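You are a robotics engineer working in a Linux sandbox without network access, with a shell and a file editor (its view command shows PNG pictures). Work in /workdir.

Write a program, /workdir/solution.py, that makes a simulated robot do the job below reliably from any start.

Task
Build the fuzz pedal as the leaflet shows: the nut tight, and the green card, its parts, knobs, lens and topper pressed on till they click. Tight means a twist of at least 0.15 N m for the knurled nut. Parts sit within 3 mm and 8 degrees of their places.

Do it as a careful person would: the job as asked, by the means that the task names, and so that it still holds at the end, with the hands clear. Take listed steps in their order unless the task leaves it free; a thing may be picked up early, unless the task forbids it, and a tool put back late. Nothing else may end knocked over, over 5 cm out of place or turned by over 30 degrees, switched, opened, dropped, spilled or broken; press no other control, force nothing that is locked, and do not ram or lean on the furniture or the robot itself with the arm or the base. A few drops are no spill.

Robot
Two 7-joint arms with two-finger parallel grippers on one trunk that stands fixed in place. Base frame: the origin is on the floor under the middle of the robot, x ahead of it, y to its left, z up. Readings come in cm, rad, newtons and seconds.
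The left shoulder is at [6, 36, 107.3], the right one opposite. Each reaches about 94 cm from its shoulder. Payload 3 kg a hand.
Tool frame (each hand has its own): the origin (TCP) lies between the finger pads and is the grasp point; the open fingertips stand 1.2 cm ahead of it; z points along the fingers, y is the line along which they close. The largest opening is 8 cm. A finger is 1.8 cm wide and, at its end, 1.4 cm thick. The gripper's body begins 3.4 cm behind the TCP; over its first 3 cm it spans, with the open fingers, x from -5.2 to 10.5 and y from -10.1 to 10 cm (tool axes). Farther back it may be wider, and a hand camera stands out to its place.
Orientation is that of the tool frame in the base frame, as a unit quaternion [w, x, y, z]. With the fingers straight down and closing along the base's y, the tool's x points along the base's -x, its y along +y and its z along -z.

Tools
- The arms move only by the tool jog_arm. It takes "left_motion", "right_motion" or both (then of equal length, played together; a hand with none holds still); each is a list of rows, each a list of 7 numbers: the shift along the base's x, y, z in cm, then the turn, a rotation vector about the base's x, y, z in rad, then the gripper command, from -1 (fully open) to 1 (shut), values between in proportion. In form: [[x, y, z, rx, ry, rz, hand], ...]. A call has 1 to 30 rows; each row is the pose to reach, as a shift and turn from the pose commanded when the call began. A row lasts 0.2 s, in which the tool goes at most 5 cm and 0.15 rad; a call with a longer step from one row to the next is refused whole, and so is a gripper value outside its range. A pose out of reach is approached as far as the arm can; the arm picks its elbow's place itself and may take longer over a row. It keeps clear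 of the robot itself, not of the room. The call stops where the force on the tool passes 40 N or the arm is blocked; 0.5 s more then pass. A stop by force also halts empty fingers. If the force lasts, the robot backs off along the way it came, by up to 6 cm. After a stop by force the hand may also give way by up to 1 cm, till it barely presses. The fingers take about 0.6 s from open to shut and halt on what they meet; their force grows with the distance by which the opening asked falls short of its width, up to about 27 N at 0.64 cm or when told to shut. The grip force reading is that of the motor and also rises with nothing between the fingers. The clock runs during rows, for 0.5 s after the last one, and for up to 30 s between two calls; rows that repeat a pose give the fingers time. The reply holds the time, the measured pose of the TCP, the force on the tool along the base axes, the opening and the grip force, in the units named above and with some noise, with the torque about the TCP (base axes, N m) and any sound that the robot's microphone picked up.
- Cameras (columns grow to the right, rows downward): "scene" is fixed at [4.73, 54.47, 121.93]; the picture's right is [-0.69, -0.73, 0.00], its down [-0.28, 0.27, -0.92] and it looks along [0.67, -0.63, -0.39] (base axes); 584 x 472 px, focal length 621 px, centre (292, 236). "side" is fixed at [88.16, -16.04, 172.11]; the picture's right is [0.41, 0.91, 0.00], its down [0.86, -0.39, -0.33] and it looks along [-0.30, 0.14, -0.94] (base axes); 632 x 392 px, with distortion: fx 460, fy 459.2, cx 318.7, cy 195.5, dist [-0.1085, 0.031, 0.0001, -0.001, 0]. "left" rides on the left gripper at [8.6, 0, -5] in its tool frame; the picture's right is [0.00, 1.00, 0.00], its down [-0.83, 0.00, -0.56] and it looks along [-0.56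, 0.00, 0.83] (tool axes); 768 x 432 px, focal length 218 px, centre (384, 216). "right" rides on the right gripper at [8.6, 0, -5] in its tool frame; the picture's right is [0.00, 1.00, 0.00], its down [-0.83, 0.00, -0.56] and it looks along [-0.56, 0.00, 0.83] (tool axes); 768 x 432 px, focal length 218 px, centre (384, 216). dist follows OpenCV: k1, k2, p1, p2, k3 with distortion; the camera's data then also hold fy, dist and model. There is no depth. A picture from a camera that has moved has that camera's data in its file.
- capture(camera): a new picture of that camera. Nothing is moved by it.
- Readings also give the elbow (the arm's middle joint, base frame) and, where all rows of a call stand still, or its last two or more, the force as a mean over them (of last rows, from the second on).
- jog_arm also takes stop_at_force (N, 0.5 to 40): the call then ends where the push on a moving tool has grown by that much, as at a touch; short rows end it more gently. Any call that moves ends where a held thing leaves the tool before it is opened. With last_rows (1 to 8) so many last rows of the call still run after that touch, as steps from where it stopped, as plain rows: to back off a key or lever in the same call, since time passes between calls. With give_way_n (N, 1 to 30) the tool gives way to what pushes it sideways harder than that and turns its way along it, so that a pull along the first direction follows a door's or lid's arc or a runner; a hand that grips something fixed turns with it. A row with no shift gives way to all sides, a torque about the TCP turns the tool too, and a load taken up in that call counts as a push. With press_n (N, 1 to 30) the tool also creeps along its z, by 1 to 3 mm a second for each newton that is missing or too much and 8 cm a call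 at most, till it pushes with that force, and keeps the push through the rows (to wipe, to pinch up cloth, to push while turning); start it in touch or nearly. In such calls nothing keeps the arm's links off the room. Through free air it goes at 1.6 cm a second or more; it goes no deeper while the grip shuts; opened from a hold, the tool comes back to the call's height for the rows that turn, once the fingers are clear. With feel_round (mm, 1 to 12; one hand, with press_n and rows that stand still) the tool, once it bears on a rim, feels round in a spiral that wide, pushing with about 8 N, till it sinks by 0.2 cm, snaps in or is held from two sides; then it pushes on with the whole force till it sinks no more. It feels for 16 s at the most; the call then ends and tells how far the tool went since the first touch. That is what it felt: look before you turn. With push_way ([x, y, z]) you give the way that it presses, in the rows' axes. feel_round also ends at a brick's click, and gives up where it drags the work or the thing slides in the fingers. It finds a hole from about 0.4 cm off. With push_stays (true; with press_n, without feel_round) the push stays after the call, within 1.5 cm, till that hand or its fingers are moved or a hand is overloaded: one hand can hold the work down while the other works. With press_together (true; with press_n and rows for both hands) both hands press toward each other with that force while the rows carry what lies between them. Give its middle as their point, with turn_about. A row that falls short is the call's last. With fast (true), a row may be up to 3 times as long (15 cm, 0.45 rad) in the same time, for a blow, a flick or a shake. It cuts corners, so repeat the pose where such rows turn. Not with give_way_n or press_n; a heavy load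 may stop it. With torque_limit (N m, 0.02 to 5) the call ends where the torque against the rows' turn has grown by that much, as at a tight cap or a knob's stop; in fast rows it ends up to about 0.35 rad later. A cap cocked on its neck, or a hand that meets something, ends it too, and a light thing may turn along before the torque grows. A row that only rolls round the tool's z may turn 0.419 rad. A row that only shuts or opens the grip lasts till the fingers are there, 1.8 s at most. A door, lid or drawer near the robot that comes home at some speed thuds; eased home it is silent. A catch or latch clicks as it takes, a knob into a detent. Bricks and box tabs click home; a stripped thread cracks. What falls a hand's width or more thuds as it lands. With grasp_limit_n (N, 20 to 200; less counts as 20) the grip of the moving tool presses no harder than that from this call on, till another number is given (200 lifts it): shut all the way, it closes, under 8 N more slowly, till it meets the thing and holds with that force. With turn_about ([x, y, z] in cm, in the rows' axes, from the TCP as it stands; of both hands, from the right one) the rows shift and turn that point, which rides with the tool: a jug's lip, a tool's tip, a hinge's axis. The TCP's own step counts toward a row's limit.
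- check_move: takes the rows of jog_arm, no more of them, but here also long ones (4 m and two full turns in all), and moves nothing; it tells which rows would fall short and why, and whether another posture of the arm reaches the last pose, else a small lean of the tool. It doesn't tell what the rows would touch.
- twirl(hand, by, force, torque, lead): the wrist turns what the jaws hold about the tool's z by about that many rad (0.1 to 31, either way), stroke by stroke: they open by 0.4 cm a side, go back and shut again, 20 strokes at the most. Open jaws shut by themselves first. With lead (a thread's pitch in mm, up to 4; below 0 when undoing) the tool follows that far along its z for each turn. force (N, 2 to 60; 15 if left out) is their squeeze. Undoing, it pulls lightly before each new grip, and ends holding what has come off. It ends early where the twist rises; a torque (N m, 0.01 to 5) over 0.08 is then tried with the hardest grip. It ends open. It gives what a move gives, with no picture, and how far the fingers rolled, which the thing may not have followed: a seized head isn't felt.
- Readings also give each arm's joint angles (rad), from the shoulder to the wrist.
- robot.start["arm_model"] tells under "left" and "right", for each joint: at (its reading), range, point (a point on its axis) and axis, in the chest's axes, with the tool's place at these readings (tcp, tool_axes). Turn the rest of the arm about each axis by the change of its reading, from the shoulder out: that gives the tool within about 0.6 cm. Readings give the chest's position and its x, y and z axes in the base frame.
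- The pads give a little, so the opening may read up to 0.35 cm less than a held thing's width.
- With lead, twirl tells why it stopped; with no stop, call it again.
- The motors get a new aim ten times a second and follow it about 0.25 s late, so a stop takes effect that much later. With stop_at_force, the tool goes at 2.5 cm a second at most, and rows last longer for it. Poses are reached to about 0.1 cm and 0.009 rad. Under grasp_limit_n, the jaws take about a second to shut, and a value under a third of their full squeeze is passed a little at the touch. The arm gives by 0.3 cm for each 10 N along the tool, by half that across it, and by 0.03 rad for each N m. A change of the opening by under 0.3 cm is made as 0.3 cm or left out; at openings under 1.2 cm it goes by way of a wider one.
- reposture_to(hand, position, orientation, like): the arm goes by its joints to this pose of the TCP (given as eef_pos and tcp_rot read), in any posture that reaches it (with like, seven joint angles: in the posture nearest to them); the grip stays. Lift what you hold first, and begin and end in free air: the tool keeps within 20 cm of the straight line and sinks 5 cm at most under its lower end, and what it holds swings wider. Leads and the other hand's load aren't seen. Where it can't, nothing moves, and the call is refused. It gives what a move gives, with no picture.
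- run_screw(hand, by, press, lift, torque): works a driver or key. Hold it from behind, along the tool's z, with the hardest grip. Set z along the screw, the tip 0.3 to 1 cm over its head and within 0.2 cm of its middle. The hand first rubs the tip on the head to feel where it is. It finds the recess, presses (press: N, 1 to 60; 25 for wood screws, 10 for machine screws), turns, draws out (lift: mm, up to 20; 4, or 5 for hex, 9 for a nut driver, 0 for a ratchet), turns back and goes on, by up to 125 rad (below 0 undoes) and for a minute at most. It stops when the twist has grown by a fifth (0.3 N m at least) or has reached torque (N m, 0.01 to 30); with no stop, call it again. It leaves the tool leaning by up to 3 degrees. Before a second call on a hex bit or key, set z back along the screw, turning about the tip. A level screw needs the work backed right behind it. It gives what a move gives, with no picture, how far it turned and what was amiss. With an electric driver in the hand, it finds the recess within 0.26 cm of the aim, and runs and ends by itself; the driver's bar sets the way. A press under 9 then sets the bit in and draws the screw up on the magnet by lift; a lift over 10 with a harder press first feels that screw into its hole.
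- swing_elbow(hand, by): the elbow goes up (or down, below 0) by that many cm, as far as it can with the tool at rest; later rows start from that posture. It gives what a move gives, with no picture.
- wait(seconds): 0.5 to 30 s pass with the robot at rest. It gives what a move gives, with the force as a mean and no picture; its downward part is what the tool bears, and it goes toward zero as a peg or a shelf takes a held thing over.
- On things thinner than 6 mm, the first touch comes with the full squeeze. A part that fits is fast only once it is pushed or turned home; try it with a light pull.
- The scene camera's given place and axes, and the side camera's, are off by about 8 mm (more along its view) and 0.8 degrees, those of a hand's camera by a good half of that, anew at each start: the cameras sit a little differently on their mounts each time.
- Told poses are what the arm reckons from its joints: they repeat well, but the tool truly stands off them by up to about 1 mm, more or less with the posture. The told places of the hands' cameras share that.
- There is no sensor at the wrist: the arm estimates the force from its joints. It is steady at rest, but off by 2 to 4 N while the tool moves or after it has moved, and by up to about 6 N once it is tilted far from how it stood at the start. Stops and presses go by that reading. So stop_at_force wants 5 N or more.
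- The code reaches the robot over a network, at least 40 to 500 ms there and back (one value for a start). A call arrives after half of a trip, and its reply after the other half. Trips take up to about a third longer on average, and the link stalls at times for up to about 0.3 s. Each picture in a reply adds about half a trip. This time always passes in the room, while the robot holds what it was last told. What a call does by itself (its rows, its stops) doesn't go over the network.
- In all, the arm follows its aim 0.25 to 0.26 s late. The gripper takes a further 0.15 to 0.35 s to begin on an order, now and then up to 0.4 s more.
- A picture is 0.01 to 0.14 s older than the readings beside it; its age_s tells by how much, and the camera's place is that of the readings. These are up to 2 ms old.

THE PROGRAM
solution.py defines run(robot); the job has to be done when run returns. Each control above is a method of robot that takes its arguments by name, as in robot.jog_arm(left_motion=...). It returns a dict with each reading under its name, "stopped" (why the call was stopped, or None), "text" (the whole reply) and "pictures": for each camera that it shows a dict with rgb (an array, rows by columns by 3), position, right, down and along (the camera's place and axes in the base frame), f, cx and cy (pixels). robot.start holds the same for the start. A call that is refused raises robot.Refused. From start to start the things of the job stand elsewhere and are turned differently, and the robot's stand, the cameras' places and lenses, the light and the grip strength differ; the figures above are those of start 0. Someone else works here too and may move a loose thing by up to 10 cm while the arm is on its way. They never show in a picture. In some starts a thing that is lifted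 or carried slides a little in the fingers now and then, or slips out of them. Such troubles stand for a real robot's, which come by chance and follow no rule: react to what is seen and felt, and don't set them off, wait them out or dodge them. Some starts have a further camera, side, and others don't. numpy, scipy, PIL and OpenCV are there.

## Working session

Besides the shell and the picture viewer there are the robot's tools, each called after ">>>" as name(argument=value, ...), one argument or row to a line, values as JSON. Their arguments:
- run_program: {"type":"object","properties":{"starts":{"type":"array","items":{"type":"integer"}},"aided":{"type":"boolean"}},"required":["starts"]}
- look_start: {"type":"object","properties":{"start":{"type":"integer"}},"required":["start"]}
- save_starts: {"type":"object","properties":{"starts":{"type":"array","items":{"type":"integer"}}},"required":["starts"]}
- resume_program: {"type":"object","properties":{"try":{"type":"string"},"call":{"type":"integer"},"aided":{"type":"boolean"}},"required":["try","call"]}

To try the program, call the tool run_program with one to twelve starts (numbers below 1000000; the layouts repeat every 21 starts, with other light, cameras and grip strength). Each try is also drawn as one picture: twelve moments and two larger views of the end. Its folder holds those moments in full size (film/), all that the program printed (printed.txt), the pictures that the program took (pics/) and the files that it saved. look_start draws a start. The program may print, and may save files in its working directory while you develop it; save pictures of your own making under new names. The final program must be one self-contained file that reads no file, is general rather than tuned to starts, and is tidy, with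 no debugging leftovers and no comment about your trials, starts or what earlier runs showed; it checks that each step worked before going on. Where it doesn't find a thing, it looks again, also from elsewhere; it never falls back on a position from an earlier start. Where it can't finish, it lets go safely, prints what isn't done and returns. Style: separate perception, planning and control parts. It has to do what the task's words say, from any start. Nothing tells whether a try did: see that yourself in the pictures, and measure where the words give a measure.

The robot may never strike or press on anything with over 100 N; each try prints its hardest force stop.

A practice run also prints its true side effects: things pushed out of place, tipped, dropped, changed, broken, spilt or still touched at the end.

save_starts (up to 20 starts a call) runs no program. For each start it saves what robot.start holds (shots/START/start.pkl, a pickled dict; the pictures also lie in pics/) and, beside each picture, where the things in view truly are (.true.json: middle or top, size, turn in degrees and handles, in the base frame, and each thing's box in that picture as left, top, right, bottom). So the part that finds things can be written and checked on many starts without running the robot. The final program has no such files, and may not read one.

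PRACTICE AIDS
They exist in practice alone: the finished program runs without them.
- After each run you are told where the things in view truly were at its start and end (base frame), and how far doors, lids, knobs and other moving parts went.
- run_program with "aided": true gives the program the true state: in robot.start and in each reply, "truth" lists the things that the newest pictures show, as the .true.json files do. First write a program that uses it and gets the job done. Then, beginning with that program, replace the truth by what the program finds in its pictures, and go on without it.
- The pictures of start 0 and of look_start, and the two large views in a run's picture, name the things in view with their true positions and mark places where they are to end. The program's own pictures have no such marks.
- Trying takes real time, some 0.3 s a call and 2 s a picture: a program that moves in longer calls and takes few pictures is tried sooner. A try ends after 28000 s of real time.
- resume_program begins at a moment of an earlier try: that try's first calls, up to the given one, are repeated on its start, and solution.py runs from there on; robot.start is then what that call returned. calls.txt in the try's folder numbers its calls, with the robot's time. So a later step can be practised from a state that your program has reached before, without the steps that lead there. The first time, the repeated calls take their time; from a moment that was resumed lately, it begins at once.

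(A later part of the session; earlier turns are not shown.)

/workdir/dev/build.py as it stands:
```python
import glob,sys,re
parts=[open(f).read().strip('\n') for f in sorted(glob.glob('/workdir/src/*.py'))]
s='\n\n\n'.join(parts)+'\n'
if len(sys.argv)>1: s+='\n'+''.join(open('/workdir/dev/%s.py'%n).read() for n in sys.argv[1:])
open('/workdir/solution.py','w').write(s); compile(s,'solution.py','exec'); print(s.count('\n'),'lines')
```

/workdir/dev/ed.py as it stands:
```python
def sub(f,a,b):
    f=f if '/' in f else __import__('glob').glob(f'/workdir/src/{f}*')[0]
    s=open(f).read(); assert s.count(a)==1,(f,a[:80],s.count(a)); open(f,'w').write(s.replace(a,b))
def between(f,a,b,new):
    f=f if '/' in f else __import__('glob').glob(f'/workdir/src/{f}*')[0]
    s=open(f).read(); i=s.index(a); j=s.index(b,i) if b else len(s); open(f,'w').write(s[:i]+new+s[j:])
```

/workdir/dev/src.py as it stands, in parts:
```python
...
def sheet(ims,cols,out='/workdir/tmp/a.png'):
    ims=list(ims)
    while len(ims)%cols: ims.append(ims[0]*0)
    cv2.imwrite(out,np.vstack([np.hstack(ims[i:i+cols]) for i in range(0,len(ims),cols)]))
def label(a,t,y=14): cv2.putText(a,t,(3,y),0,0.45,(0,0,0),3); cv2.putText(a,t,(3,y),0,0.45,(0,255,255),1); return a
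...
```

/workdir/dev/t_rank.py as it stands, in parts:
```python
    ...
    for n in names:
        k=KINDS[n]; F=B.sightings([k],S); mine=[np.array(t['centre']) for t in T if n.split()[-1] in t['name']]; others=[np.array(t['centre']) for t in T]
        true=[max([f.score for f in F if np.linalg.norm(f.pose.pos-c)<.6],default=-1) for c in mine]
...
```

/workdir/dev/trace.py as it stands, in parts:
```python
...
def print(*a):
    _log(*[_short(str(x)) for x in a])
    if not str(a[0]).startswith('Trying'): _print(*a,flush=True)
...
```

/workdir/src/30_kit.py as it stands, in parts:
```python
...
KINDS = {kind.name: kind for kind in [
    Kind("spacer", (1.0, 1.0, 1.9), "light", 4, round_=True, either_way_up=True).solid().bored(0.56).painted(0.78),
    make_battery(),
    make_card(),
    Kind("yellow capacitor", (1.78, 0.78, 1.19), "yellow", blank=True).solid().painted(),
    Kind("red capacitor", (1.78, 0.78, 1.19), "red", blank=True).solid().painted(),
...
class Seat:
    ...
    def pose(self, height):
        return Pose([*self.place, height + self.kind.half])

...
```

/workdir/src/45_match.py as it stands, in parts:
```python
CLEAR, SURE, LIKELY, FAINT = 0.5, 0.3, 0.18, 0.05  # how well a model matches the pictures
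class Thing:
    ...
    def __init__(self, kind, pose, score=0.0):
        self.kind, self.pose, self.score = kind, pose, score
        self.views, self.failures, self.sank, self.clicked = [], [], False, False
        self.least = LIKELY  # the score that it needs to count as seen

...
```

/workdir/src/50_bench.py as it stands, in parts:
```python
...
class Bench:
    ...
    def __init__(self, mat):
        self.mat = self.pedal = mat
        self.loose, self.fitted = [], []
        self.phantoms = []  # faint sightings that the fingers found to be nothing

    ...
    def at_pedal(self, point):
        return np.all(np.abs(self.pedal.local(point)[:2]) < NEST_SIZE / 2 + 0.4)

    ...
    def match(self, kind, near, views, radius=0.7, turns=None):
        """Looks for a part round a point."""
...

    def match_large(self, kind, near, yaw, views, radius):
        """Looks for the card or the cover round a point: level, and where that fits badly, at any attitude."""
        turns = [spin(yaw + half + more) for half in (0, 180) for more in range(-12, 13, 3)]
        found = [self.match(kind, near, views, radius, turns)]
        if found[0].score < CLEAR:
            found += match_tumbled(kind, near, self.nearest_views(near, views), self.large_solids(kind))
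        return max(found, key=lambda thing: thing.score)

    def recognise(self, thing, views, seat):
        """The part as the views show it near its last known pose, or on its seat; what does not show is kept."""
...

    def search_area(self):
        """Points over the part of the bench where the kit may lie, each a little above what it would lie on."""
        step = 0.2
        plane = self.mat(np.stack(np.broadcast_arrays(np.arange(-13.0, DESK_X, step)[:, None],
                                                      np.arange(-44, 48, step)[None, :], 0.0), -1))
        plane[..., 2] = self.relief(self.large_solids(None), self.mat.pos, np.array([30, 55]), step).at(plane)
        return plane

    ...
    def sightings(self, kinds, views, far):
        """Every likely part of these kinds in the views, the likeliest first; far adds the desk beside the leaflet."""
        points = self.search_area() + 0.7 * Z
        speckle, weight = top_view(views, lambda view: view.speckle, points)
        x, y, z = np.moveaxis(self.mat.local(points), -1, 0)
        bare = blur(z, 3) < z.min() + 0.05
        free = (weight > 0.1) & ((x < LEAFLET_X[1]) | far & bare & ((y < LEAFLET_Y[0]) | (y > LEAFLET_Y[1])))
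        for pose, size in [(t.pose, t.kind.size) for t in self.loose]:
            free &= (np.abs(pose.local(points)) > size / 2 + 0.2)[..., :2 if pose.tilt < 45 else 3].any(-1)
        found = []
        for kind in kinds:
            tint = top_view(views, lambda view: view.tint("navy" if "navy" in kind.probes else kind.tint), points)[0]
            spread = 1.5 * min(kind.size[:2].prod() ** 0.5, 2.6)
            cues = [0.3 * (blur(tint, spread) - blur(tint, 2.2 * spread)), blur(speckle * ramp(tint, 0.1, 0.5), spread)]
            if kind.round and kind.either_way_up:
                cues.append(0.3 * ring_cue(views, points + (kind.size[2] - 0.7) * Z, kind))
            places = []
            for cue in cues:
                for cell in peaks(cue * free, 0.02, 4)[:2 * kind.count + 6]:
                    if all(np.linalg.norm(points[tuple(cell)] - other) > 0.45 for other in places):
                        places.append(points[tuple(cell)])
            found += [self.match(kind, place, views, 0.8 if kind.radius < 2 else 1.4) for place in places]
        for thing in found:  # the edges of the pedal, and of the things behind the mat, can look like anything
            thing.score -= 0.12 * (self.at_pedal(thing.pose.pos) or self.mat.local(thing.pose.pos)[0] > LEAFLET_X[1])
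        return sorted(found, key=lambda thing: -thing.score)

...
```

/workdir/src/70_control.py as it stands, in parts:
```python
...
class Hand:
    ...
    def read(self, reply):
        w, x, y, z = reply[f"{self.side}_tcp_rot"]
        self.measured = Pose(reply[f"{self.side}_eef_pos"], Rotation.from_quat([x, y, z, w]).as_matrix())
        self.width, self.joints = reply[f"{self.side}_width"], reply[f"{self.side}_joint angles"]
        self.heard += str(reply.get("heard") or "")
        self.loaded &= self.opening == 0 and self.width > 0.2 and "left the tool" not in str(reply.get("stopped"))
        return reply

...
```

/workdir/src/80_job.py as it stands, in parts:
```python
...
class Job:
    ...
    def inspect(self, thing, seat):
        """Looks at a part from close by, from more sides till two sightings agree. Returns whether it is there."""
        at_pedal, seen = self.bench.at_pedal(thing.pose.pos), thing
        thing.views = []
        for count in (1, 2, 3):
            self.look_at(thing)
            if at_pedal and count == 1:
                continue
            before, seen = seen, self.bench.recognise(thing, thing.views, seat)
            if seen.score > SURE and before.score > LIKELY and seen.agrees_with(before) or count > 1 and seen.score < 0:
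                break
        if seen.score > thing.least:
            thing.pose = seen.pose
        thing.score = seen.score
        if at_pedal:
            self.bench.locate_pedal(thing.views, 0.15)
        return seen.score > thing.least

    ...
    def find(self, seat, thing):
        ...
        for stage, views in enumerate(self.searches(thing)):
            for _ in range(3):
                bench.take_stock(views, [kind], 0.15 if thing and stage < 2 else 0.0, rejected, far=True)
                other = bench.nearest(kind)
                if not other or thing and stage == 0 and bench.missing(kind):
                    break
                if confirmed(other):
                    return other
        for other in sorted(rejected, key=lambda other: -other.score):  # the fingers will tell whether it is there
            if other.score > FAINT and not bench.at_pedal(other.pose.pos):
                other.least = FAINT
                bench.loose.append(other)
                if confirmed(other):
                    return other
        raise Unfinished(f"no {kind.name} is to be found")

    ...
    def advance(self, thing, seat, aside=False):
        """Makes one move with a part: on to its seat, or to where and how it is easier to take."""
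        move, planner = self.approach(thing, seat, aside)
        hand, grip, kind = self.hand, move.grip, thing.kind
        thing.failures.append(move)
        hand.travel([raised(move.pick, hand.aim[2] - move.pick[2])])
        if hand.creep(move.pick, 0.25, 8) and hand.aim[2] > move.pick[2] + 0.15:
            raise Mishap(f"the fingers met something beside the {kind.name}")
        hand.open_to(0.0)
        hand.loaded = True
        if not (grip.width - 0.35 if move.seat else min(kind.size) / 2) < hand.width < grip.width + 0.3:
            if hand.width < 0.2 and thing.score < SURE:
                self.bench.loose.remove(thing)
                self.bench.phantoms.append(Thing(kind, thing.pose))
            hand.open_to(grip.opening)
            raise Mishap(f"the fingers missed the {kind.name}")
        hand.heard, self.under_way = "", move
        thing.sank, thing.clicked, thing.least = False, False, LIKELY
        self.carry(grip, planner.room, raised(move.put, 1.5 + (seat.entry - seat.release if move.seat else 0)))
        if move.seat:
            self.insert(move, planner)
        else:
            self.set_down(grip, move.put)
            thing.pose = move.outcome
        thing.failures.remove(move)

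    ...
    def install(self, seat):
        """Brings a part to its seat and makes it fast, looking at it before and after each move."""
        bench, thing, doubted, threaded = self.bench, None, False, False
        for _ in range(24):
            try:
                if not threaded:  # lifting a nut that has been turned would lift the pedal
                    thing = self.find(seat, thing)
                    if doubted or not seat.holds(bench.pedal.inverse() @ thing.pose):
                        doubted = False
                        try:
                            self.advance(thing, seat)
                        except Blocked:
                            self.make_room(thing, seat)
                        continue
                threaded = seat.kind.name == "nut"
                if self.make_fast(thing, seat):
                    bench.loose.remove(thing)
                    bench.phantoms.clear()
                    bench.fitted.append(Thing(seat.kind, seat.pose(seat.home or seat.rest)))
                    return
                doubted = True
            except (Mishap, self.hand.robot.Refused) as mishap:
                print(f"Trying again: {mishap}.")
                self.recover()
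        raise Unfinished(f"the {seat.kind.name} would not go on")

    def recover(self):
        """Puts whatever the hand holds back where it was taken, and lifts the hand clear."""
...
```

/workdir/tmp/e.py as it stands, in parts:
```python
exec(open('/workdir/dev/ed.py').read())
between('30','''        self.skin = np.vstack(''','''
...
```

```bash
cd /workdir && sed -i 's/F=B.sightings(\[k\],S)/F=B.sightings([k],S,False)/' dev/t_rank.py && (R=027,030,037,038 timeout 570 python3 dev/t_rank.py chip > tmp/r1.txt 2>&1 &) ; sleep 5; cat > tmp/e1.py <<'EOF'
exec(open('/workdir/dev/ed.py').read())
sub('50','''    def match_large(self''','''    def match_about(self, kind, near, views):
        """Looks for a small part round a rough place, and further on if a weak match lies at the rim of the search."""
        radius = 0.8 if kind.radius < 2 else 1.4
        found = [self.match(kind, near, views, radius)]
        if FAINT < found[0].score < CLEAR and np.linalg.norm((found[0].pose.pos - near)[:2]) > 0.7 * radius:
            found.append(self.match(kind, found[0].pose.pos, views, radius))
        return max(found, key=lambda thing: thing.score)

    def match_large(self''')
sub('50','''            found += [self.match(kind, place, views, 0.8 if kind.radius < 2 else 1.4) for place in places]''','''            found += [self.match_about(kind, place, views) for place in places]''')
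sub('50','''    def search_area(self):''','''    def discount(self, seen, views):
        """Marks a sighting down if another kind of part of the same colour, not yet fitted, explains it better."""
        for kind in KINDS.values():
            alike = kind is not seen.kind and kind.tint == seen.kind.tint and not (kind.large or seen.kind.large)
            if alike and sum(thing.kind is kind for thing in self.fitted) < kind.count:
                lead = self.match(kind, seen.pose.pos, views, 0.8).score - seen.score
                if lead > 0:
                    seen.score = min(seen.score, LIKELY) - lead

    def distrust(self, thing):
        """Notes a setback with a part. An unclear sighting that has never been in the hand may be of something else."""
        thing.setbacks += 1
        if thing.setbacks % 2 == 0 and thing.score < CLEAR and not (thing.handled or thing.kind.large):
            self.loose.remove(thing)
            self.phantoms.append(thing)

    def search_area(self):''')
sub('50','''        self.phantoms = []  # faint sightings that the fingers found to be nothing''','''        self.phantoms = []  # sightings that came to nothing''')
sub('45','''        self.views, self.failures, self.sank, self.clicked = [], [], False, False
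''','''        self.views, self.failures, self.setbacks = [], [], 0
        self.handled = self.sank = self.clicked = False
''')
sub('80','''            before, seen = seen, self.bench.recognise(thing, thing.views, seat)
''','''            before, seen = seen, self.bench.recognise(thing, thing.views, seat)
            if not at_pedal:
                self.bench.discount(seen, thing.views)
''')
sub('80','''        for other in sorted(rejected, key=lambda other: -other.score):  # the fingers will tell whether it is there
            if other.score > FAINT and not bench.at_pedal(other.pose.pos):
''','''        unclear = [other for other in rejected if not bench.at_pedal(other.pose.pos)] + bench.phantoms
        for other in sorted(unclear, key=lambda other: 0.05 * other.setbacks - other.score):
            if other.score > FAINT:  # the fingers will tell whether it is there
''')
sub('80','''        thing.sank, thing.clicked, thing.least = False, False, LIKELY
''','''        thing.handled, thing.sank, thing.clicked, thing.least = True, False, False, LIKELY
''')
sub('80','''                print(f"Trying again: {mishap}.")
                self.recover()
''','''                print(f"Trying again: {mishap}.")
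                self.recover()
                if thing in bench.loose and not threaded:
                    bench.distrust(thing)
''')
EOF
python3 tmp/e1.py && R=027,030,037,038 timeout 560 python3 dev/t_rank.py chip > tmp/r2.txt 2>&1; cat tmp/r1.txt; echo; cat tmp/r2.txt
```

```text
  027_start18 chip [0.29] [(np.float64(0.2), [11.6, -29.4, -0.6])]
  037_start115 chip [-1] [(np.float64(0.17), [-2.3, -0.6, 1.3])]
chip true [-1.    0.29  0.4 ] false [0.13 0.22 0.41] wrong 1

  027_start18 chip [0.29] [(np.float64(0.2), [11.6, -29.4, -0.6])]
  030_start73 chip [0.38] [(np.float64(0.31), [-11.3, -27.0, -0.6])]
chip true [0.21 0.31 0.41] false [0.16 0.24 0.41] wrong 0
```

```bash
cd /workdir; cat > dev/ends.py <<'EOF'
# python3 dev/ends.py 039 [starts]: crops of the pedal from the last film frame and the last hand picture
exec(open('/workdir/dev/src.py').read())
import json
ims=[]
for d in sorted(glob.glob(f'/workdir/runs/{sys.argv[1]}_start*'),key=lambda d:int(d.split('start')[1])):
    s=d.split('start')[1]
    if len(sys.argv)>2 and s not in sys.argv[2].split(','): continue
    fs=sorted([f for f in glob.glob(d+'/pics/*.png') if f.endswith(('left.png','right.png'))],key=lambda f:int(f.split('/')[-1].split('_')[0]))
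    for f in fs[-2:]:
        a=cv2.imread(f)[::-1,::-1][60:400,160:608].copy(); ims.append(label(a,s+' '+f.split('/')[-1]))
sheet(ims,4 if len(ims)>6 else 2)
EOF
ls runs/039_start132/film; python3 dev/ends.py 039 132,133,134,135
```

```text
00_0s.png
01_39s.png
02_121s.png
03_172s.png
04_251s.png
05_391s.png
06_544s.png
07_832s.png
08_980s.png
09_1152s.png
10_1421s.png
11_1612s.png
```

View /workdir/tmp/a.png

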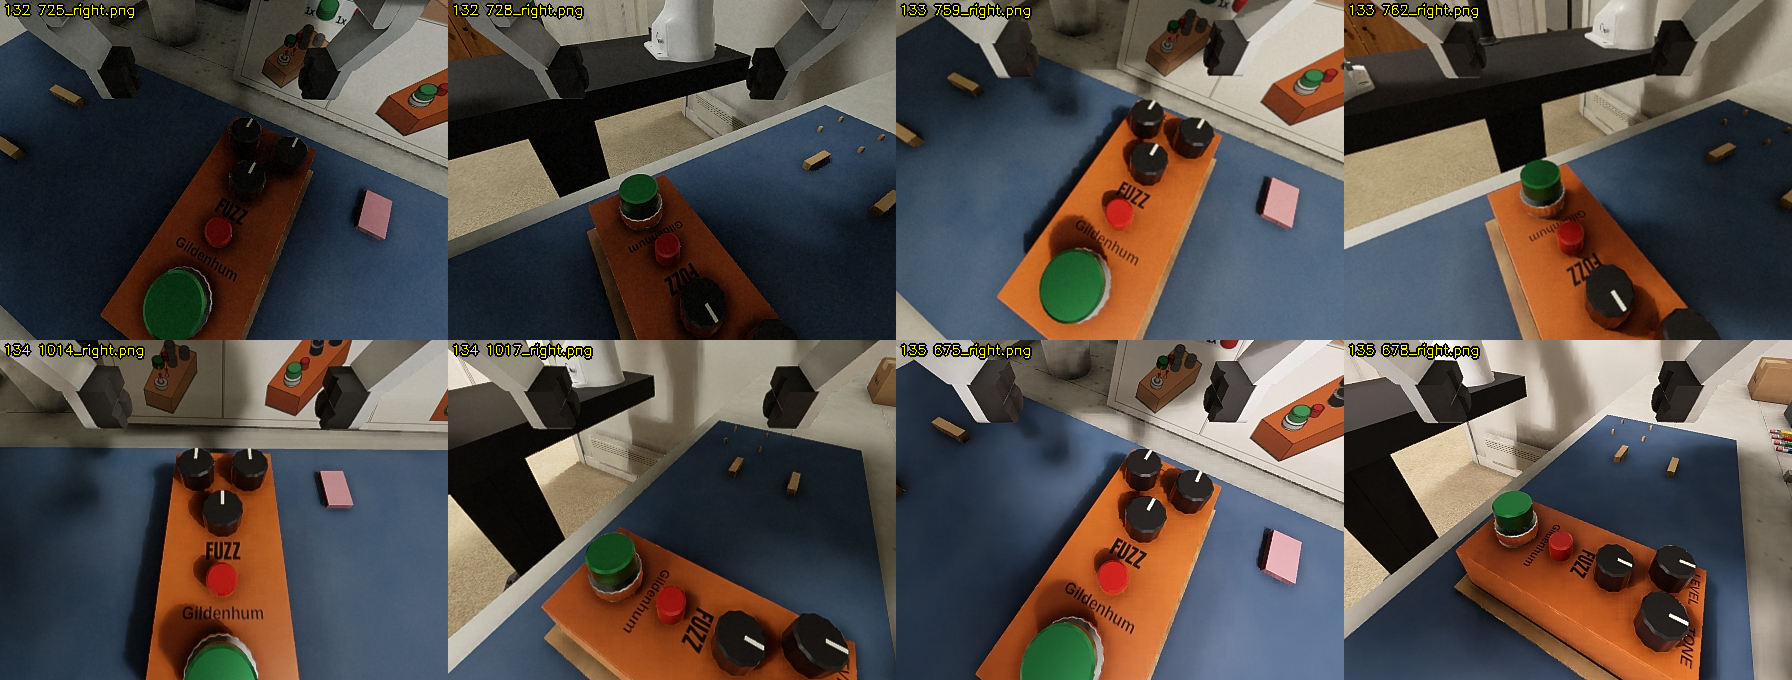

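```bash
cd /workdir && grep -n "def \|Thing\|phantom" dev/trace.py | head -40; python3 dev/build.py && timeout 550 python3 dev/mock.py 42 2>&1 | tail -8
```

```text
4:def _log(*a):
6:def print(*a):
9:def _m(p): b=_S['job'].bench; return '('+','.join(f'{v:.2f}' for v in (b.pedal.local(p[:3]) if b else p[:3]))+')'
10:def _aim(a): return _m(a)+f'y{a[3]:.0f}p{a[4]:.0f}'
11:def _th(t): return f'{t.kind.name} {_m(t.pose.pos)} yaw{t.pose.yaw:.0f} t{t.pose.tilt:.0f} s{t.score:.2f}'
12:def _true(kind,pos):
18:def _short(s):
22:    def __init__(s,r): s._r=r; s.start=r.start; s.Refused=r.Refused
23:    def __getattr__(s,name):
25:        def call(**k):
39:def _wrap(owner,name,after=None,before=None):
41:    def g(*a,**k):
47:def _save(job,tag):
51:def _restore(job,f):
53:    b.loose,b.fitted=([Thing(KINDS[n],Pose(*p),s) for n,p,s in d[k]] for k in('loose','fitted')); job.hand=job.hands[d['side']]
56:def _looked(v,h): _S['views'].append((_S['n'],h.side,v.opening,(v.hand.pos,v.hand.rot),_S['truth'])); v.n=_S['n']; _pickle.dump(_S['views'],open('views.pkl','wb'))
63:def _appr(r,j,t,s,*a):
67:def _load(v,h):
76:def run(robot):
2253 lines
The pedal is built.
```

```bash
cd /workdir && python3 dev/build.py trace
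```

```text
2333 lines
```

>>> run_program(
  starts=[136,137,138,139,140,141,142,143],
  aided=true,
)

```text
start 136: the program ran to its end; ended at 1686 s after 768 calls; force stops 1, the hardest at 40 N; side effects: none; picture: runs/041_start136/film.png
truly, at the start (base frame, cm): pedal battery middle [68.9, 32.8, 75.9], turned 14.0 degrees; board spacer middle [79.0, 29.1, 75.9], turned -77.0 degrees; board spacer middle [64.3, 29.6, 75.9], turned -163.0 degrees; board spacer middle [72.0, 16.9, 76.9], turned 57.0 degrees; board spacer middle [84.6, 17.2, 76.9], turned 83.0 degrees; pedal cover middle [74.2, 3.8, 77.8], turned -90.0 degrees; switch washer middle [80.0, -28.5, 77.0], turned -90.0 degrees; pedal circuit card middle [74.2, 12.2, 78.8], turned -90.0 degrees; chip middle [84.6, -24.0, 76.4], turned -9.0 degrees; film capacitor middle [76.2, -36.4, 76.4], turned 99.0 degrees; film capacitor middle [63.0, -14.9, 75.7], turned 178.0 degrees; knurled nut middle [82.7, -37.7, 76.4], turned -23.0 degrees; pedal knob middle [61.4, -7.7, 75.9], turned -93.0 degrees; pedal knob middle [70.2, -32.0, 76.7], turned 53.0 degrees; pedal knob middle [61.7, -34.3, 75.9], turned -105.0 degrees; lamp lens middle [62.5, -24.7, 75.5], turned 86.0 degrees
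truly, at the end (base frame, cm): pedal battery middle [74.2, -7.0, 77.2], turned -90.0 degrees; board spacer middle [68.6, -9.0, 77.2], turned -76.0 degrees; board spacer middle [68.7, -5.0, 77.2], turned -163.0 degrees; pedal cover middle [74.3, -7.0, 78.2], turned -90.0 degrees; switch washer middle [70.2, -7.0, 80.1], turned -90.0 degrees; pedal circuit card middle [74.3, -7.0, 80.1], turned -90.0 degrees; chip middle [73.3, -5.5, 78.8], turned -90.0 degrees; film capacitor middle [74.6, -8.7, 79.0], turned 89.0 degrees; film capacitor middle [72.2, -8.7, 79.0], turned 90.0 degrees; knurled nut middle [70.1, -7.0, 80.7], turned -39.0 degrees; pedal knob middle [78.9, -8.4, 80.9], turned -90.0 degrees; pedal knob middle [78.9, -5.6, 80.9], turned -90.0 degrees; pedal knob middle [76.3, -7.0, 80.9], turned -91.0 degrees; lamp lens middle [73.3, -7.0, 80.6], turned 87.0 degrees; switch topper middle [70.1, -7.0, 82.0], turned 11.0 degrees
The pedal is built.

start 137: the program ran to its end; ended at 1368 s after 646 calls; force stops 0; side effects: none; picture: runs/041_start137/film.png
truly, at the start (base frame, cm): pedal battery middle [56.0, 28.1, 76.9], turned -17.0 degrees; board spacer middle [61.3, 32.4, 75.9], turned 119.0 degrees; board spacer middle [44.2, 19.3, 76.9], turned -149.0 degrees; board spacer middle [61.2, 21.6, 76.9], turned 64.0 degrees; board spacer middle [52.3, 36.1, 75.9], turned 30.0 degrees; pedal cover middle [54.2, 8.8, 77.8], turned -90.0 degrees; switch washer middle [60.0, -23.5, 77.0], turned -90.0 degrees; pedal circuit card middle [54.2, 17.2, 78.8], turned -90.0 degrees; chip middle [55.9, -26.7, 76.4], turned 77.0 degrees; film capacitor middle [42.5, -24.4, 75.4], turned 46.0 degrees; film capacitor middle [46.8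, -32.3, 76.4], turned -96.0 degrees; knurled nut middle [62.3, -33.1, 76.4], turned 1.0 degrees; pedal knob middle [64.3, -26.1, 76.7], turned 104.0 degrees; pedal knob middle [54.2, -17.0, 76.7], turned -90.0 degrees; pedal knob middle [57.7, -33.7, 76.7], turned -62.0 degrees; lamp lens middle [51.3, -30.8, 76.5], turned 12.0 degrees
truly, at the end (base frame, cm): pedal battery middle [54.3, -2.0, 77.2], turned -90.0 degrees; board spacer middle [59.8, -4.0, 77.2], turned -155.0 degrees; board spacer middle [48.7, 0.0, 77.2], turned 30.0 degrees; pedal cover middle [54.3, -2.0, 78.2], turned -90.0 degrees; switch washer middle [50.1, -2.1, 80.1], turned -89.0 degrees; pedal circuit card middle [54.3, -2.0, 80.1], turned -90.0 degrees; chip middle [53.3, -0.5, 78.8], turned -90.0 degrees; film capacitor middle [54.6, -3.7, 79.0], turned -90.0 degrees; film capacitor middle [52.2, -3.7, 79.0], turned -90.0 degrees; knurled nut middle [50.1, -2.0, 80.7], turned -17.0 degrees; pedal knob middle [58.9, -0.6, 80.9], turned -90.0 degrees; pedal knob middle [58.9, -3.4, 80.9], turned -89.0 degrees; pedal knob middle [56.3, -2.0, 80.9], turned -89.0 degrees; lamp lens middle [53.3, -2.0, 80.6], turned 10.0 degrees; switch topper middle [50.1, -2.0, 82.0], turned 89.0 degrees; parcel middle [74.2, 67.0, 78.5], turned -90.0 degrees
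The pedal is built.

start 138: the program ran to its end; ended at 2692 s after 1239 calls; force stops 0; side effects: none; picture: runs/041_start138/film.png
truly, at the start (base frame, cm): pedal battery middle [59.9, 44.7, 75.9], turned 23.0 degrees; board spacer middle [59.3, 26.8, 76.9], turned 146.0 degrees; board spacer middle [68.5, 37.5, 76.9], turned -74.0 degrees; board spacer middle [72.0, 32.2, 76.9], turned 170.0 degrees; board spacer middle [82.2, 28.7, 75.9], turned 55.0 degrees; pedal cover middle [69.2, 18.8, 77.8], turned -90.0 degrees; switch washer middle [75.0, -13.5, 77.0], turned -90.0 degrees; pedal circuit card middle [69.2, 27.2, 78.8], turned -90.0 degrees; chip middle [59.0, -1.9, 76.4], turned -48.0 degrees; film capacitor middle [81.5, -5.8, 75.9], turned 18.0 degrees; film capacitor middle [59.4, -9.4, 76.4], turned -1.0 degrees; knurled nut middle [71.9, -19.6, 76.4], turned -149.0 degrees; pedal knob middle [62.8, -23.4, 76.7], turned -115.0 degrees; pedal knob middle [63.8, -19.4, 76.7], turned 80.0 degrees; pedal knob middle [63.4, -7.0, 76.7], turned -90.0 degrees; lamp lens middle [57.5, 6.4, 75.5], turned -83.0 degrees
truly, at the end (base frame, cm): pedal battery middle [69.3, 8.1, 77.2], turned -90.0 degrees; board spacer middle [74.9, 6.0, 77.2], turned 147.0 degrees; board spacer middle [63.7, 10.0, 77.2], turned -28.0 degrees; board spacer middle [74.9, 10.0, 77.2], turned -167.0 degrees; board spacer middle [63.7, 6.0, 77.2], turned 55.0 degrees; pedal cover middle [69.3, 8.1, 78.2], turned -90.0 degrees; switch washer middle [65.0, 8.0, 80.1], turned -92.0 degrees; pedal circuit card middle [69.3, 8.0, 80.1], turned -90.0 degrees; chip middle [68.3, 9.5, 78.8], turned -91.0 degrees; film capacitor middle [69.6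, 6.3, 79.0], turned 90.0 degrees; film capacitor middle [67.2, 6.3, 79.0], turned 90.0 degrees; knurled nut middle [65.1, 8.0, 80.7], turned -169.0 degrees; pedal knob middle [71.3, 8.0, 80.9], turned -90.0 degrees; pedal knob middle [73.9, 9.4, 80.9], turned -89.0 degrees; pedal knob middle [73.9, 6.6, 80.9], turned -91.0 degrees; lamp lens middle [68.3, 8.0, 80.6], turned -84.0 degrees
The pedal is built.

start 139: the program ran to its end; ended at 1364 s after 637 calls; force stops 0; side effects: none; picture: runs/041_start139/film.png
truly, at the start (base frame, cm): pedal battery middle [65.6, 27.8, 76.3], turned 76.0 degrees; board spacer middle [70.3, 16.9, 76.9], turned 28.0 degrees; board spacer middle [82.7, 22.9, 75.9], turned 24.0 degrees; board spacer middle [71.0, 26.9, 75.9], turned -111.0 degrees; board spacer middle [76.8, 25.4, 76.9], turned -10.0 degrees; pedal cover middle [69.2, 3.8, 77.8], turned -90.0 degrees; switch washer middle [75.0, -28.5, 77.0], turned -90.0 degrees; pedal circuit card middle [69.2, 12.2, 78.8], turned -90.0 degrees; chip middle [66.4, -32.3, 76.4], turned 46.0 degrees; film capacitor middle [79.0, -34.2, 76.4], turned -78.0 degrees; film capacitor middle [56.6, -9.7, 75.6], turned 128.0 degrees; knurled nut middle [72.8, -39.1, 76.4], turned 176.0 degrees; pedal knob middle [67.6, -37.7, 76.7], turned -98.0 degrees; pedal knob middle [57.9, -31.7, 75.9], turned -92.0 degrees; pedal knob middle [61.1, -37.6, 76.7], turned -45.0 degrees; lamp lens middle [57.8, -27.0, 75.5], turned -5.0 degrees
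truly, at the end (base frame, cm): pedal battery middle [69.3, -7.0, 77.2], turned -90.0 degrees; board spacer middle [74.9, -8.9, 77.2], turned 42.0 degrees; board spacer middle [74.9, -5.0, 77.2], turned 25.0 degrees; board spacer middle [63.7, -4.9, 77.2], turned -111.0 degrees; board spacer middle [63.7, -9.0, 77.2], turned -11.0 degrees; pedal cover middle [69.3, -6.9, 78.2], turned -90.0 degrees; switch washer middle [65.1, -7.0, 80.1], turned -76.0 degrees; pedal circuit card middle [69.3, -6.9, 80.1], turned -90.0 degrees; chip middle [68.3, -5.4, 78.8], turned -89.0 degrees; film capacitor middle [69.6, -8.6, 79.0], turned -90.0 degrees; film capacitor middle [67.2, -8.6, 79.0], turned 90.0 degrees; knurled nut middle [65.1, -6.9, 80.7], turned 158.0 degrees; pedal knob middle [73.9, -5.5, 80.9], turned -90.0 degrees; pedal knob middle [73.9, -8.3, 80.9], turned -89.0 degrees; pedal knob middle [71.3, -6.9, 80.9], turned -90.0 degrees; lamp lens middle [68.3, -6.9, 80.6], turned -7.0 degrees
The pedal is built.

start 140: the program ran to its end; ended at 1920 s after 885 calls; force stops 0; side effects: none; picture: runs/041_start140/film.png
truly, at the start (base frame, cm): pedal battery middle [52.7, 34.5, 75.9], turned -135.0 degrees; board spacer middle [63.0, 23.0, 75.9], turned -171.0 degrees; board spacer middle [58.4, 21.3, 76.9], turned 161.0 degrees; board spacer middle [40.9, 31.9, 75.9], turned -157.0 degrees; board spacer middle [58.3, 12.8, 76.9], turned 25.0 degrees; pedal cover middle [49.2, 8.8, 77.8], turned -90.0 degrees; switch washer middle [55.0, -23.5, 77.0], turned -90.0 degrees; pedal circuit card middle [49.2, 17.2, 78.8], turned -90.0 degrees; chip middle [55.4, -10.5, 77.0], turned -90.0 degrees; film capacitor middle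 [54.2, -32.4, 76.4], turned -26.0 degrees; film capacitor middle [38.1, -12.3, 76.0], turned 165.0 degrees; knurled nut middle [49.2, -32.4, 76.4], turned 124.0 degrees; pedal knob middle [55.0, -17.0, 76.7], turned -90.0 degrees; pedal knob middle [37.5, -25.6, 75.7], turned 179.0 degrees; pedal knob middle [37.4, -21.4, 75.7], turned -6.0 degrees; lamp lens middle [36.9, -29.8, 75.6], turned 76.0 degrees
truly, at the end (base frame, cm): pedal battery middle [49.3, -2.1, 77.2], turned -90.0 degrees; board spacer middle [43.7, -4.1, 77.2], turned -171.0 degrees; board spacer middle [54.8, -0.1, 77.2], turned 161.0 degrees; board spacer middle [43.7, -0.1, 77.2], turned -173.0 degrees; board spacer middle [54.8, -4.1, 77.2], turned 26.0 degrees; pedal cover middle [49.3, -2.1, 78.2], turned -90.0 degrees; switch washer middle [45.1, -2.2, 80.1], turned -90.0 degrees; pedal circuit card middle [49.2, -2.1, 80.1], turned -90.0 degrees; chip middle [48.2, -0.6, 78.8], turned -91.0 degrees; film capacitor middle [49.5, -3.8, 79.0], turned -90.0 degrees; film capacitor middle [47.1, -3.8, 79.0], turned 90.0 degrees; knurled nut middle [45.0, -2.1, 80.7], turned 108.0 degrees; pedal knob middle [53.8, -3.5, 80.9], turned -89.0 degrees; pedal knob middle [51.2, -2.1, 80.9], turned -90.0 degrees; pedal knob middle [53.8, -0.7, 80.9], turned -89.0 degrees; lamp lens middle [48.2, -2.1, 80.6], turned 80.0 degrees
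The pedal is built.

start 141: the program ran to its end; ended at 1983 s after 844 calls; force stops 0; side effects: none; picture: runs/041_start141/film.png
truly, at the start (base frame, cm): pedal battery middle [44.0, 11.7, 76.9], turned -99.0 degrees; board spacer middle [53.6, 17.9, 76.9], turned 20.0 degrees; board spacer middle [66.6, 20.1, 75.9], turned 68.0 degrees; board spacer middle [54.7, 32.7, 75.9], turned -57.0 degrees; board spacer middle [62.0, 25.0, 76.9], turned 154.0 degrees; pedal cover middle [54.2, 3.8, 77.8], turned -90.0 degrees; switch washer middle [60.0, -28.5, 77.0], turned -90.0 degrees; pedal circuit card middle [54.2, 12.2, 78.8], turned -90.0 degrees; chip middle [67.4, -24.0, 75.4], turned -168.0 degrees; film capacitor middle [56.8, -35.4, 76.4], turned 98.0 degrees; film capacitor middle [42.6, -27.3, 75.4], turned -33.0 degrees; knurled nut middle [42.7, -20.1, 75.9], turned -33.0 degrees; pedal knob middle [50.8, -30.7, 76.7], turned 173.0 degrees; pedal knob middle [64.3, -7.4, 76.7], turned 84.0 degrees; pedal knob middle [63.3, -38.3, 76.7], turned -71.0 degrees; lamp lens middle [42.4, -35.6, 75.5], turned -76.0 degrees
truly, at the end (base frame, cm): pedal battery middle [54.3, -7.1, 77.2], turned -90.0 degrees; board spacer middle [59.9, -9.0, 77.2], turned 48.0 degrees; board spacer middle [59.9, -5.0, 77.2], turned 68.0 degrees; board spacer middle [48.7, -5.1, 77.2], turned -55.0 degrees; board spacer middle [48.7, -9.0, 77.2], turned 154.0 degrees; pedal cover middle [54.3, -7.0, 78.2], turned -90.0 degrees; switch washer middle [50.1, -7.0, 80.1], turned -91.0 degrees; pedal circuit card middle [54.3, -7.0, 80.1], turned -90.0 degrees; chip middle [53.3, -5.5, 78.8], turned -90.0 degrees; film capacitor middle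 [54.6, -8.7, 79.0], turned 90.0 degrees; film capacitor middle [52.2, -8.7, 79.0], turned -90.0 degrees; knurled nut middle [50.1, -7.0, 80.7], turned -53.0 degrees; pedal knob middle [58.9, -5.6, 80.9], turned -93.0 degrees; pedal knob middle [58.9, -8.4, 80.9], turned -87.0 degrees; pedal knob middle [56.3, -7.0, 80.9], turned -88.0 degrees; lamp lens middle [53.3, -7.0, 80.6], turned -76.0 degrees
The pedal is built.

start 142: the program ran to its end; ended at 1580 s after 745 calls; force stops 0; side effects: none; picture: runs/041_start142/film.png
truly, at the start (base frame, cm): pedal battery middle [51.3, 44.9, 75.9], turned 172.0 degrees; board spacer middle [59.3, 32.6, 76.9], turned -119.0 degrees; board spacer middle [61.4, 35.2, 75.9], turned 173.0 degrees; board spacer middle [58.7, 28.3, 76.9], turned -68.0 degrees; board spacer middle [62.0, 39.4, 75.5], turned 95.0 degrees; pedal cover middle [43.0, 18.8, 77.8], turned -94.0 degrees; switch washer middle [55.0, -13.5, 77.0], turned -90.0 degrees; pedal circuit card middle [49.2, 27.2, 78.8], turned -90.0 degrees; chip middle [58.8, 8.6, 76.4], turned -107.0 degrees; film capacitor middle [49.4, -0.5, 76.6], turned -90.0 degrees; film capacitor middle [37.8, 6.5, 75.4], turned -176.0 degrees; knurled nut middle [52.6, -18.1, 76.4], turned 71.0 degrees; pedal knob middle [42.7, -21.9, 76.7], turned 15.0 degrees; pedal knob middle [50.1, -24.4, 76.7], turned -100.0 degrees; pedal knob middle [36.5, -10.3, 75.9], turned 92.0 degrees; lamp lens middle [38.0, -16.7, 75.5], turned -94.0 degrees
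truly, at the end (base frame, cm): pedal battery middle [49.2, 8.0, 77.2], turned -90.0 degrees; board spacer middle [43.6, 6.0, 77.2], turned -130.0 degrees; board spacer middle [54.8, 10.0, 77.2], turned 154.0 degrees; board spacer middle [54.8, 6.0, 77.2], turned -67.0 degrees; board spacer middle [43.6, 10.0, 77.2], turned 87.0 degrees; pedal cover middle [49.2, 8.1, 78.2], turned -90.0 degrees; switch washer middle [45.0, 8.0, 80.1], turned -90.0 degrees; pedal circuit card middle [49.2, 8.0, 80.1], turned -90.0 degrees; chip middle [48.3, 9.5, 78.8], turned -90.0 degrees; film capacitor middle [49.5, 6.3, 79.0], turned -90.0 degrees; film capacitor middle [47.1, 6.3, 79.0], turned 90.0 degrees; knurled nut middle [45.0, 8.0, 80.7], turned 56.0 degrees; pedal knob middle [53.9, 9.4, 80.9], turned -90.0 degrees; pedal knob middle [51.2, 8.0, 80.9], turned -91.0 degrees; pedal knob middle [53.8, 6.6, 80.9], turned -90.0 degrees; lamp lens middle [48.2, 8.0, 80.6], turned -113.0 degrees
The pedal is built.

start 143: the program ran to its end; ended at 1553 s after 767 calls; force stops 0; side effects: none; picture: runs/041_start143/film.png
truly, at the start (base frame, cm): pedal battery middle [64.6, 24.0, 76.9], turned 10.0 degrees; board spacer middle [74.7, 32.6, 75.9], turned -169.0 degrees; board spacer middle [76.7, 12.8, 75.9], turned -1.0 degrees; board spacer middle [68.9, 31.9, 75.9], turned -86.0 degrees; board spacer middle [72.2, 21.5, 76.9], turned -128.0 degrees; pedal cover middle [64.2, 8.8, 77.8], turned -90.0 degrees; switch washer middle [70.0, -23.5, 77.0], turned -90.0 degrees; pedal circuit card middle [64.2, 17.2, 78.8], turned -90.0 degrees; chip middle [76.7, -15.9, 75.4], turned 7.0 degrees; film capacitor middle [70.4, -28.0, 76.4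], turned -24.0 degrees; film capacitor middle [60.5, -34.9, 76.4], turned -85.0 degrees; knurled nut middle [53.1, -19.6, 76.1], turned 148.0 degrees; pedal knob middle [54.7, -31.5, 76.7], turned 68.0 degrees; pedal knob middle [51.7, -3.8, 75.9], turned 99.0 degrees; pedal knob middle [73.6, -34.1, 76.7], turned -149.0 degrees; lamp lens middle [61.4, -27.5, 76.5], turned 17.0 degrees
truly, at the end (base frame, cm): pedal battery middle [64.3, -2.1, 77.2], turned -90.0 degrees; board spacer middle [58.7, -0.1, 77.2], turned 146.0 degrees; board spacer middle [58.7, -4.0, 77.2], turned -54.0 degrees; board spacer middle [69.9, -0.1, 77.2], turned -129.0 degrees; pedal cover middle [64.3, -2.1, 78.2], turned -90.0 degrees; switch washer middle [60.1, -2.1, 80.1], turned -90.0 degrees; pedal circuit card middle [64.3, -2.0, 80.1], turned -90.0 degrees; chip middle [63.3, -0.5, 78.8], turned -90.0 degrees; film capacitor middle [64.6, -3.7, 79.0], turned -90.0 degrees; film capacitor middle [62.2, -3.7, 79.0], turned 90.0 degrees; knurled nut middle [60.1, -2.0, 80.7], turned 140.0 degrees; pedal knob middle [68.9, -0.6, 80.9], turned -89.0 degrees; pedal knob middle [68.9, -3.4, 80.9], turned -90.0 degrees; pedal knob middle [66.3, -2.0, 80.9], turned -90.0 degrees; lamp lens middle [63.3, -2.0, 80.6], turned 17.0 degrees; switch topper middle [60.1, -2.0, 82.0], turned -91.0 degrees
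The pedal is built.
```

```bash
cd /workdir; python3 dev/sum.py 041 | cut -c1-220 | head -90
```

```text
start136 OK cpu191 t1686 mem350 n768 | 4battery@159[F]:NOT | 12knob@511[mF]:feel | 13knob@559[FmF]:held thing left tool; NOT | 14knob@626[mF]:feel
start137 OK cpu119 t1368 mem347 n646 | 6red@207[mmF]:feel | 8chip@329[F]:feel | 9cover@363[F]:feel | 12knob@487[F]:NOT
start138 OK cpu221 t2692 mem405 n1239 | survey[]:missing [] low ['red capacitor (6.95,9.03,0.89) s0.22'] | 4battery@148[F]:feel | 6red@207[mmmmF]:NOT x15; sweep x12; fingers met something beside red capac; red capacitor 
start139 OK cpu102 t1364 mem351 n637 | 
start140 OK cpu121 t1920 mem357 n885 | 6red@209[mmFmmF]:feel | 7yellow@349[mmFmmmF]: | 9cover@568[F]:feel | 12knob@709[F]:feel | 15topper@802[F]:feel | 16lens@831[mF]:SLIDE[-0.0, 0.0, 0.3]@869
start141 OK cpu126 t1983 mem348 n844 | 7yellow@262[mmFmmmF]:feel | 8chip@415[mFmmF]:there is no room to take chip.
start142 OK cpu138 t1580 mem381 n745 | 1spacer@74[F]:NOT | 7yellow@286[mmmmFF]:held thing left tool
start143 OK cpu130 t1553 mem334 n767 | 1spacer@73[F]:feel | 4battery@154[F]:feel | 6red@209[mmFmmF]: | 9cover@434[F]:feel | 12knob@577[mF]:feel | 15topper@704[F]:NOT
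```

```bash
cd /workdir && awk '/===== 6 /,/===== 7 /' runs/041_start138/trace.txt | cut -c1-190 | head -90; grep -n -i -B6 -A6 "force" runs/041_start136/trace.txt | cut -c1-200 | head -50
```

```text
[207] ===== 6 red capacitor cpu77 l [0.5, 0.8, -0.1, 1.7, 0.1, 0.7, 0.4]
[216]  NOT red capacitor (6.93,9.03,0.89) yaw143 t90 s-0.30 v2  TRUE d[5.3, -22.8, -1.0] y108 t90
[227]  NOT red capacitor (-10.92,-0.87,0.26) yaw59 t37 s-0.22 v2  TRUE d[1.1, -16.5, 0.1] y89 t90
[227]  sweep left 0 20 17
[258]  NOT red capacitor (12.66,-14.40,-0.40) yaw148 t0 s0.06 v3  TRUE d[-0.4, 0.6, 0.3] y108 t90
[258]  sweep right 0 20 17
[285]  NOT red capacitor (7.78,12.15,0.89) yaw-14 t90 s-0.35 v2  TRUE d[4.5, -25.9, -1.0] y108 t90
[298]  NOT red capacitor (11.91,-13.92,0.19) yaw-174 t50 s0.06 v3  TRUE d[0.4, 0.2, -0.3] y108 t90
[307]  NOT red capacitor (6.87,10.23,0.89) yaw-51 t90 s-0.34 v2  TRUE d[5.4, -24.0, -1.0] y108 t90
[307]  sweep left 50 15 13
[307]   straighten left [0.9, 1.1, -1.0, 1.4, 0.7, 1.1, 1.5]
[310]   -> [0.3, -0.2, 0.0, 2.4, 0.0, 1.0, 0.4]
[328]  sweep right 50 15 13
[347]  sweep left -50 15 13
[373]  NOT red capacitor (7.67,7.05,0.60) yaw91 t0 s-0.37 v2  TRUE d[4.6, -20.8, -0.7] y108 t90
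[373]  sweep right -50 15 13
[404]  NOT red capacitor (11.91,-13.92,0.19) yaw-174 t50 s0.00 v3  TRUE d[0.4, 0.2, -0.3] y108 t90
[415]  see red capacitor (12.11,-13.85,-0.12) yaw160 t90 s0.13 v3  TRUE d[0.2, 0.1, 0.0] y108 t90
[421]  MAT r c1.6 d0.73 p0.3 w1.26 (11.78,-13.92,1.16)y14p-27 > (2.63,-13.57,2.18)y10p-27  TRUE d[0.1, 0.1, 0.0] y108 t90
[423]     jog 8 (11.82,-13.81,2.00) F [-1.0, 1.0, 1.0] w2.31  touch   
[423] Trying again: the fingers met something beside the red capacitor.
[424]   straighten right [0.6, 1.0, -0.3, 1.4, 0.3, 0.3, -0.0]
[427]   -> [0.2, -0.2, 0.1, 2.4, 0.0, 1.0, 0.3]
[439]  see red capacitor (12.31,-13.64,-0.61) yaw-158 t90 s0.07 v3  TRUE d[-0.1, -0.1, 0.5] y108 t90
[445]   hover doubt  TRUE d[-0.1, -0.1, 0.5] y108 t90
[458]  NOT red capacitor (12.31,-13.64,-0.61) yaw-158 t90 s0.03 v3  TRUE d[-0.1, -0.1, 0.5] y108 t90
[458] Trying again: the red capacitor is no longer there.
[459]   straighten right [0.1, 0.9, 0.4, 1.3, -0.5, 0.9, -2.5]
[463]   -> [0.2, -0.2, 0.1, 2.4, 0.0, 1.0, 0.3]
[463]  sweep right 0 20 17
[488]  NOT red capacitor (-5.63,14.44,0.89) yaw158 t90 s-0.22 v2  TRUE d[-4.2, -31.8, -0.5] y89 t90
[488]  sweep left 0 20 17
[519]  NOT red capacitor (12.76,-14.37,-0.40) yaw150 t0 s0.06 v3  TRUE d[-0.5, 0.6, 0.3] y108 t90
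[519]  sweep right 50 15 13
[538]  sweep left 50 15 13
[557]  sweep right -50 15 13
[584]  NOT red capacitor (7.20,10.25,0.89) yaw-52 t90 s-0.35 v2  TRUE d[5.1, -24.0, -1.0] y108 t90
[592]  NOT red capacitor (5.24,7.11,4.09) yaw56 t90 s-0.34 v2  TRUE d[7.0, -20.9, -4.2] y108 t90
[602]  NOT red capacitor (0.12,-1.92,3.09) yaw-2 t90 s0.10 v3  TRUE d[12.1, -11.9, -3.2] y108 t90
[602]  sweep left -50 15 13
[627]  NOT red capacitor (7.64,7.03,0.60) yaw90 t0 s-0.37 v2  TRUE d[4.6, -20.8, -0.7] y108 t90
[640]  see red capacitor (12.26,-13.62,-0.61) yaw-155 t90 s0.07 v3  TRUE d[-0.0, -0.1, 0.5] y108 t90
[646]   hover doubt  TRUE d[-0.0, -0.1, 0.5] y108 t90
[659]  see red capacitor (12.10,-13.87,-0.10) yaw-136 t90 s0.14 v3  TRUE d[0.2, 0.1, -0.0] y108 t90
[665]  MAT r c1.8 d0.59 p0.2 w1.24 (11.56,-13.97,1.30)y12p-32 > (2.46,-13.63,2.30)y14p-32  TRUE d[0.1, 0.1, -0.0] y108 t90
[671]   let go (2.99,-13.42,0.33)
[682]  see red capacitor (3.55,-13.42,0.39) yaw-169 t90 s0.74 v2  TRUE d[0.0, 0.0, 0.0] y-169 t90
[686]  MAT r c0.5 d0.61 p0.0 w1.19 (3.55,-13.41,1.32)y11p0 > (0.04,-18.00,1.33)y11p0  TRUE d[0.0, 0.0, 0.0] y-169 t90
[691]   let go (0.01,-17.93,-0.24)
[697]  see red capacitor (0.04,-17.92,0.39) yaw-169 t90 s0.72 v1  TRUE d[0.0, 0.0, 0.0] y-169 t90
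[698]    short row 3: the arm is stretched; short by 1.5 cm and 0.559 rad; another po
[699]    short row 3: the arm is stretched; short by 1.5 cm and 0.559 rad; another po
[700]    short row 3: the arm is stretched; short by 1.5 cm and 0.559 rad; another po
[706]  MAT l c2.8 d0.38 p0.0 w1.78 (-0.06,-17.20,1.60)y-81p-32 > (-5.32,-9.74,1.56)y-139p51  TRUE d[-0.0, 0.1, -0.0] y-169 t90
[712]   let go (-4.45,-9.00,0.07)
[718]  see red capacitor (-4.65,-9.18,0.60) yaw131 t0 s0.58 v1  TRUE d[0.0, 0.0, -0.0] y131 t0
[723]  FIT l c0.6 d0.82 p0.0 w1.78 (-4.91,-9.42,1.53)y-138p0 > (0.32,-2.08,4.02)y-90p0  TRUE d[0.0, 0.0, -0.0] y131 t0
[728]   load w1.72  TRUE d[-0.0, -0.1, 0.1] y-180 t0
[730]     jog 7 (0.34,-2.02,3.92) F [-0.0, -1.0, 0.0] w1.72  touch   
[730]   let go (0.34,-1.67,2.40)
[740]  see red capacitor (0.32,-1.71,3.14) yaw180 t1 s0.92 v2  TRUE d[0.0, 0.0, -0.0] y-180 t0
[744]   push 20 proud 0.16 
[745]     jog 27 (0.34,-1.81,4.81) F [-9.0, 2.0, 24.0] w0.0 snap None   
[746]   push 27 proud 0.04 snap
[746] ===== 7 yellow capacitor cpu183 l [0.8, 0.9, -0.5, 1.5, 0.5, 0.9, 0.7]
161-[712]  see topper (-4.18,0.00,5.97) yaw-4 t0 s0.90 v2 
162-[716]   push 20 proud 0.36 
163-[718]   push 27 proud 0.24 snap
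164-[718] ===== 16 lens cpu186 r [0.5, 0.8, -0.1, 1.6, 0.1, 0.8, 0.9]
165-[721]  see lens (-11.80,-17.69,-0.48) yaw4 t0 s0.58 v1  TRUE d[-0.0, -0.0, -0.0] y176 t0
166-[731]  MAT r c0.8 d0.70 p0.0 w1.30 (-12.14,-17.72,0.45)y2p-10 > (-6.33,-13.46,1.51)y2p2  TRUE d[-0.1, -0.0, -0.0] y176 t0
167:[733]     jog 8 (-12.09,-17.73,0.42) F [-2.0, -1.0, 0.0] w2.41  the force on the tool passed its limit at 40 N (the readings are from after the stop)   [0.2, 0.6, -0.0, 2.2, -0.0, 0.2, 0.2]
168-[736]   let go (-6.12,-13.42,0.06)
169-[742]  see lens (-6.38,-13.44,0.52) yaw1 t0 s0.52 v1  TRUE d[-0.0, -0.0, -0.0] y176 t0
170-[747]  FIT r c0.2 d0.82 p0.0 w1.29 (-6.36,-13.41,1.32)y29p0 > (-1.00,-0.00,5.42)y30p0  TRUE d[-0.0, -0.0, -0.0] y176 t0
171-[752]   load w1.19  TRUE d[0.1, -0.1, 0.2] y177 t0
172-[754]     jog 7 (-0.97,-0.04,5.33) F [-1.0, -1.0, 0.0] w1.19  touch   
173-[754]   let go (-0.97,-0.04,4.01)
```

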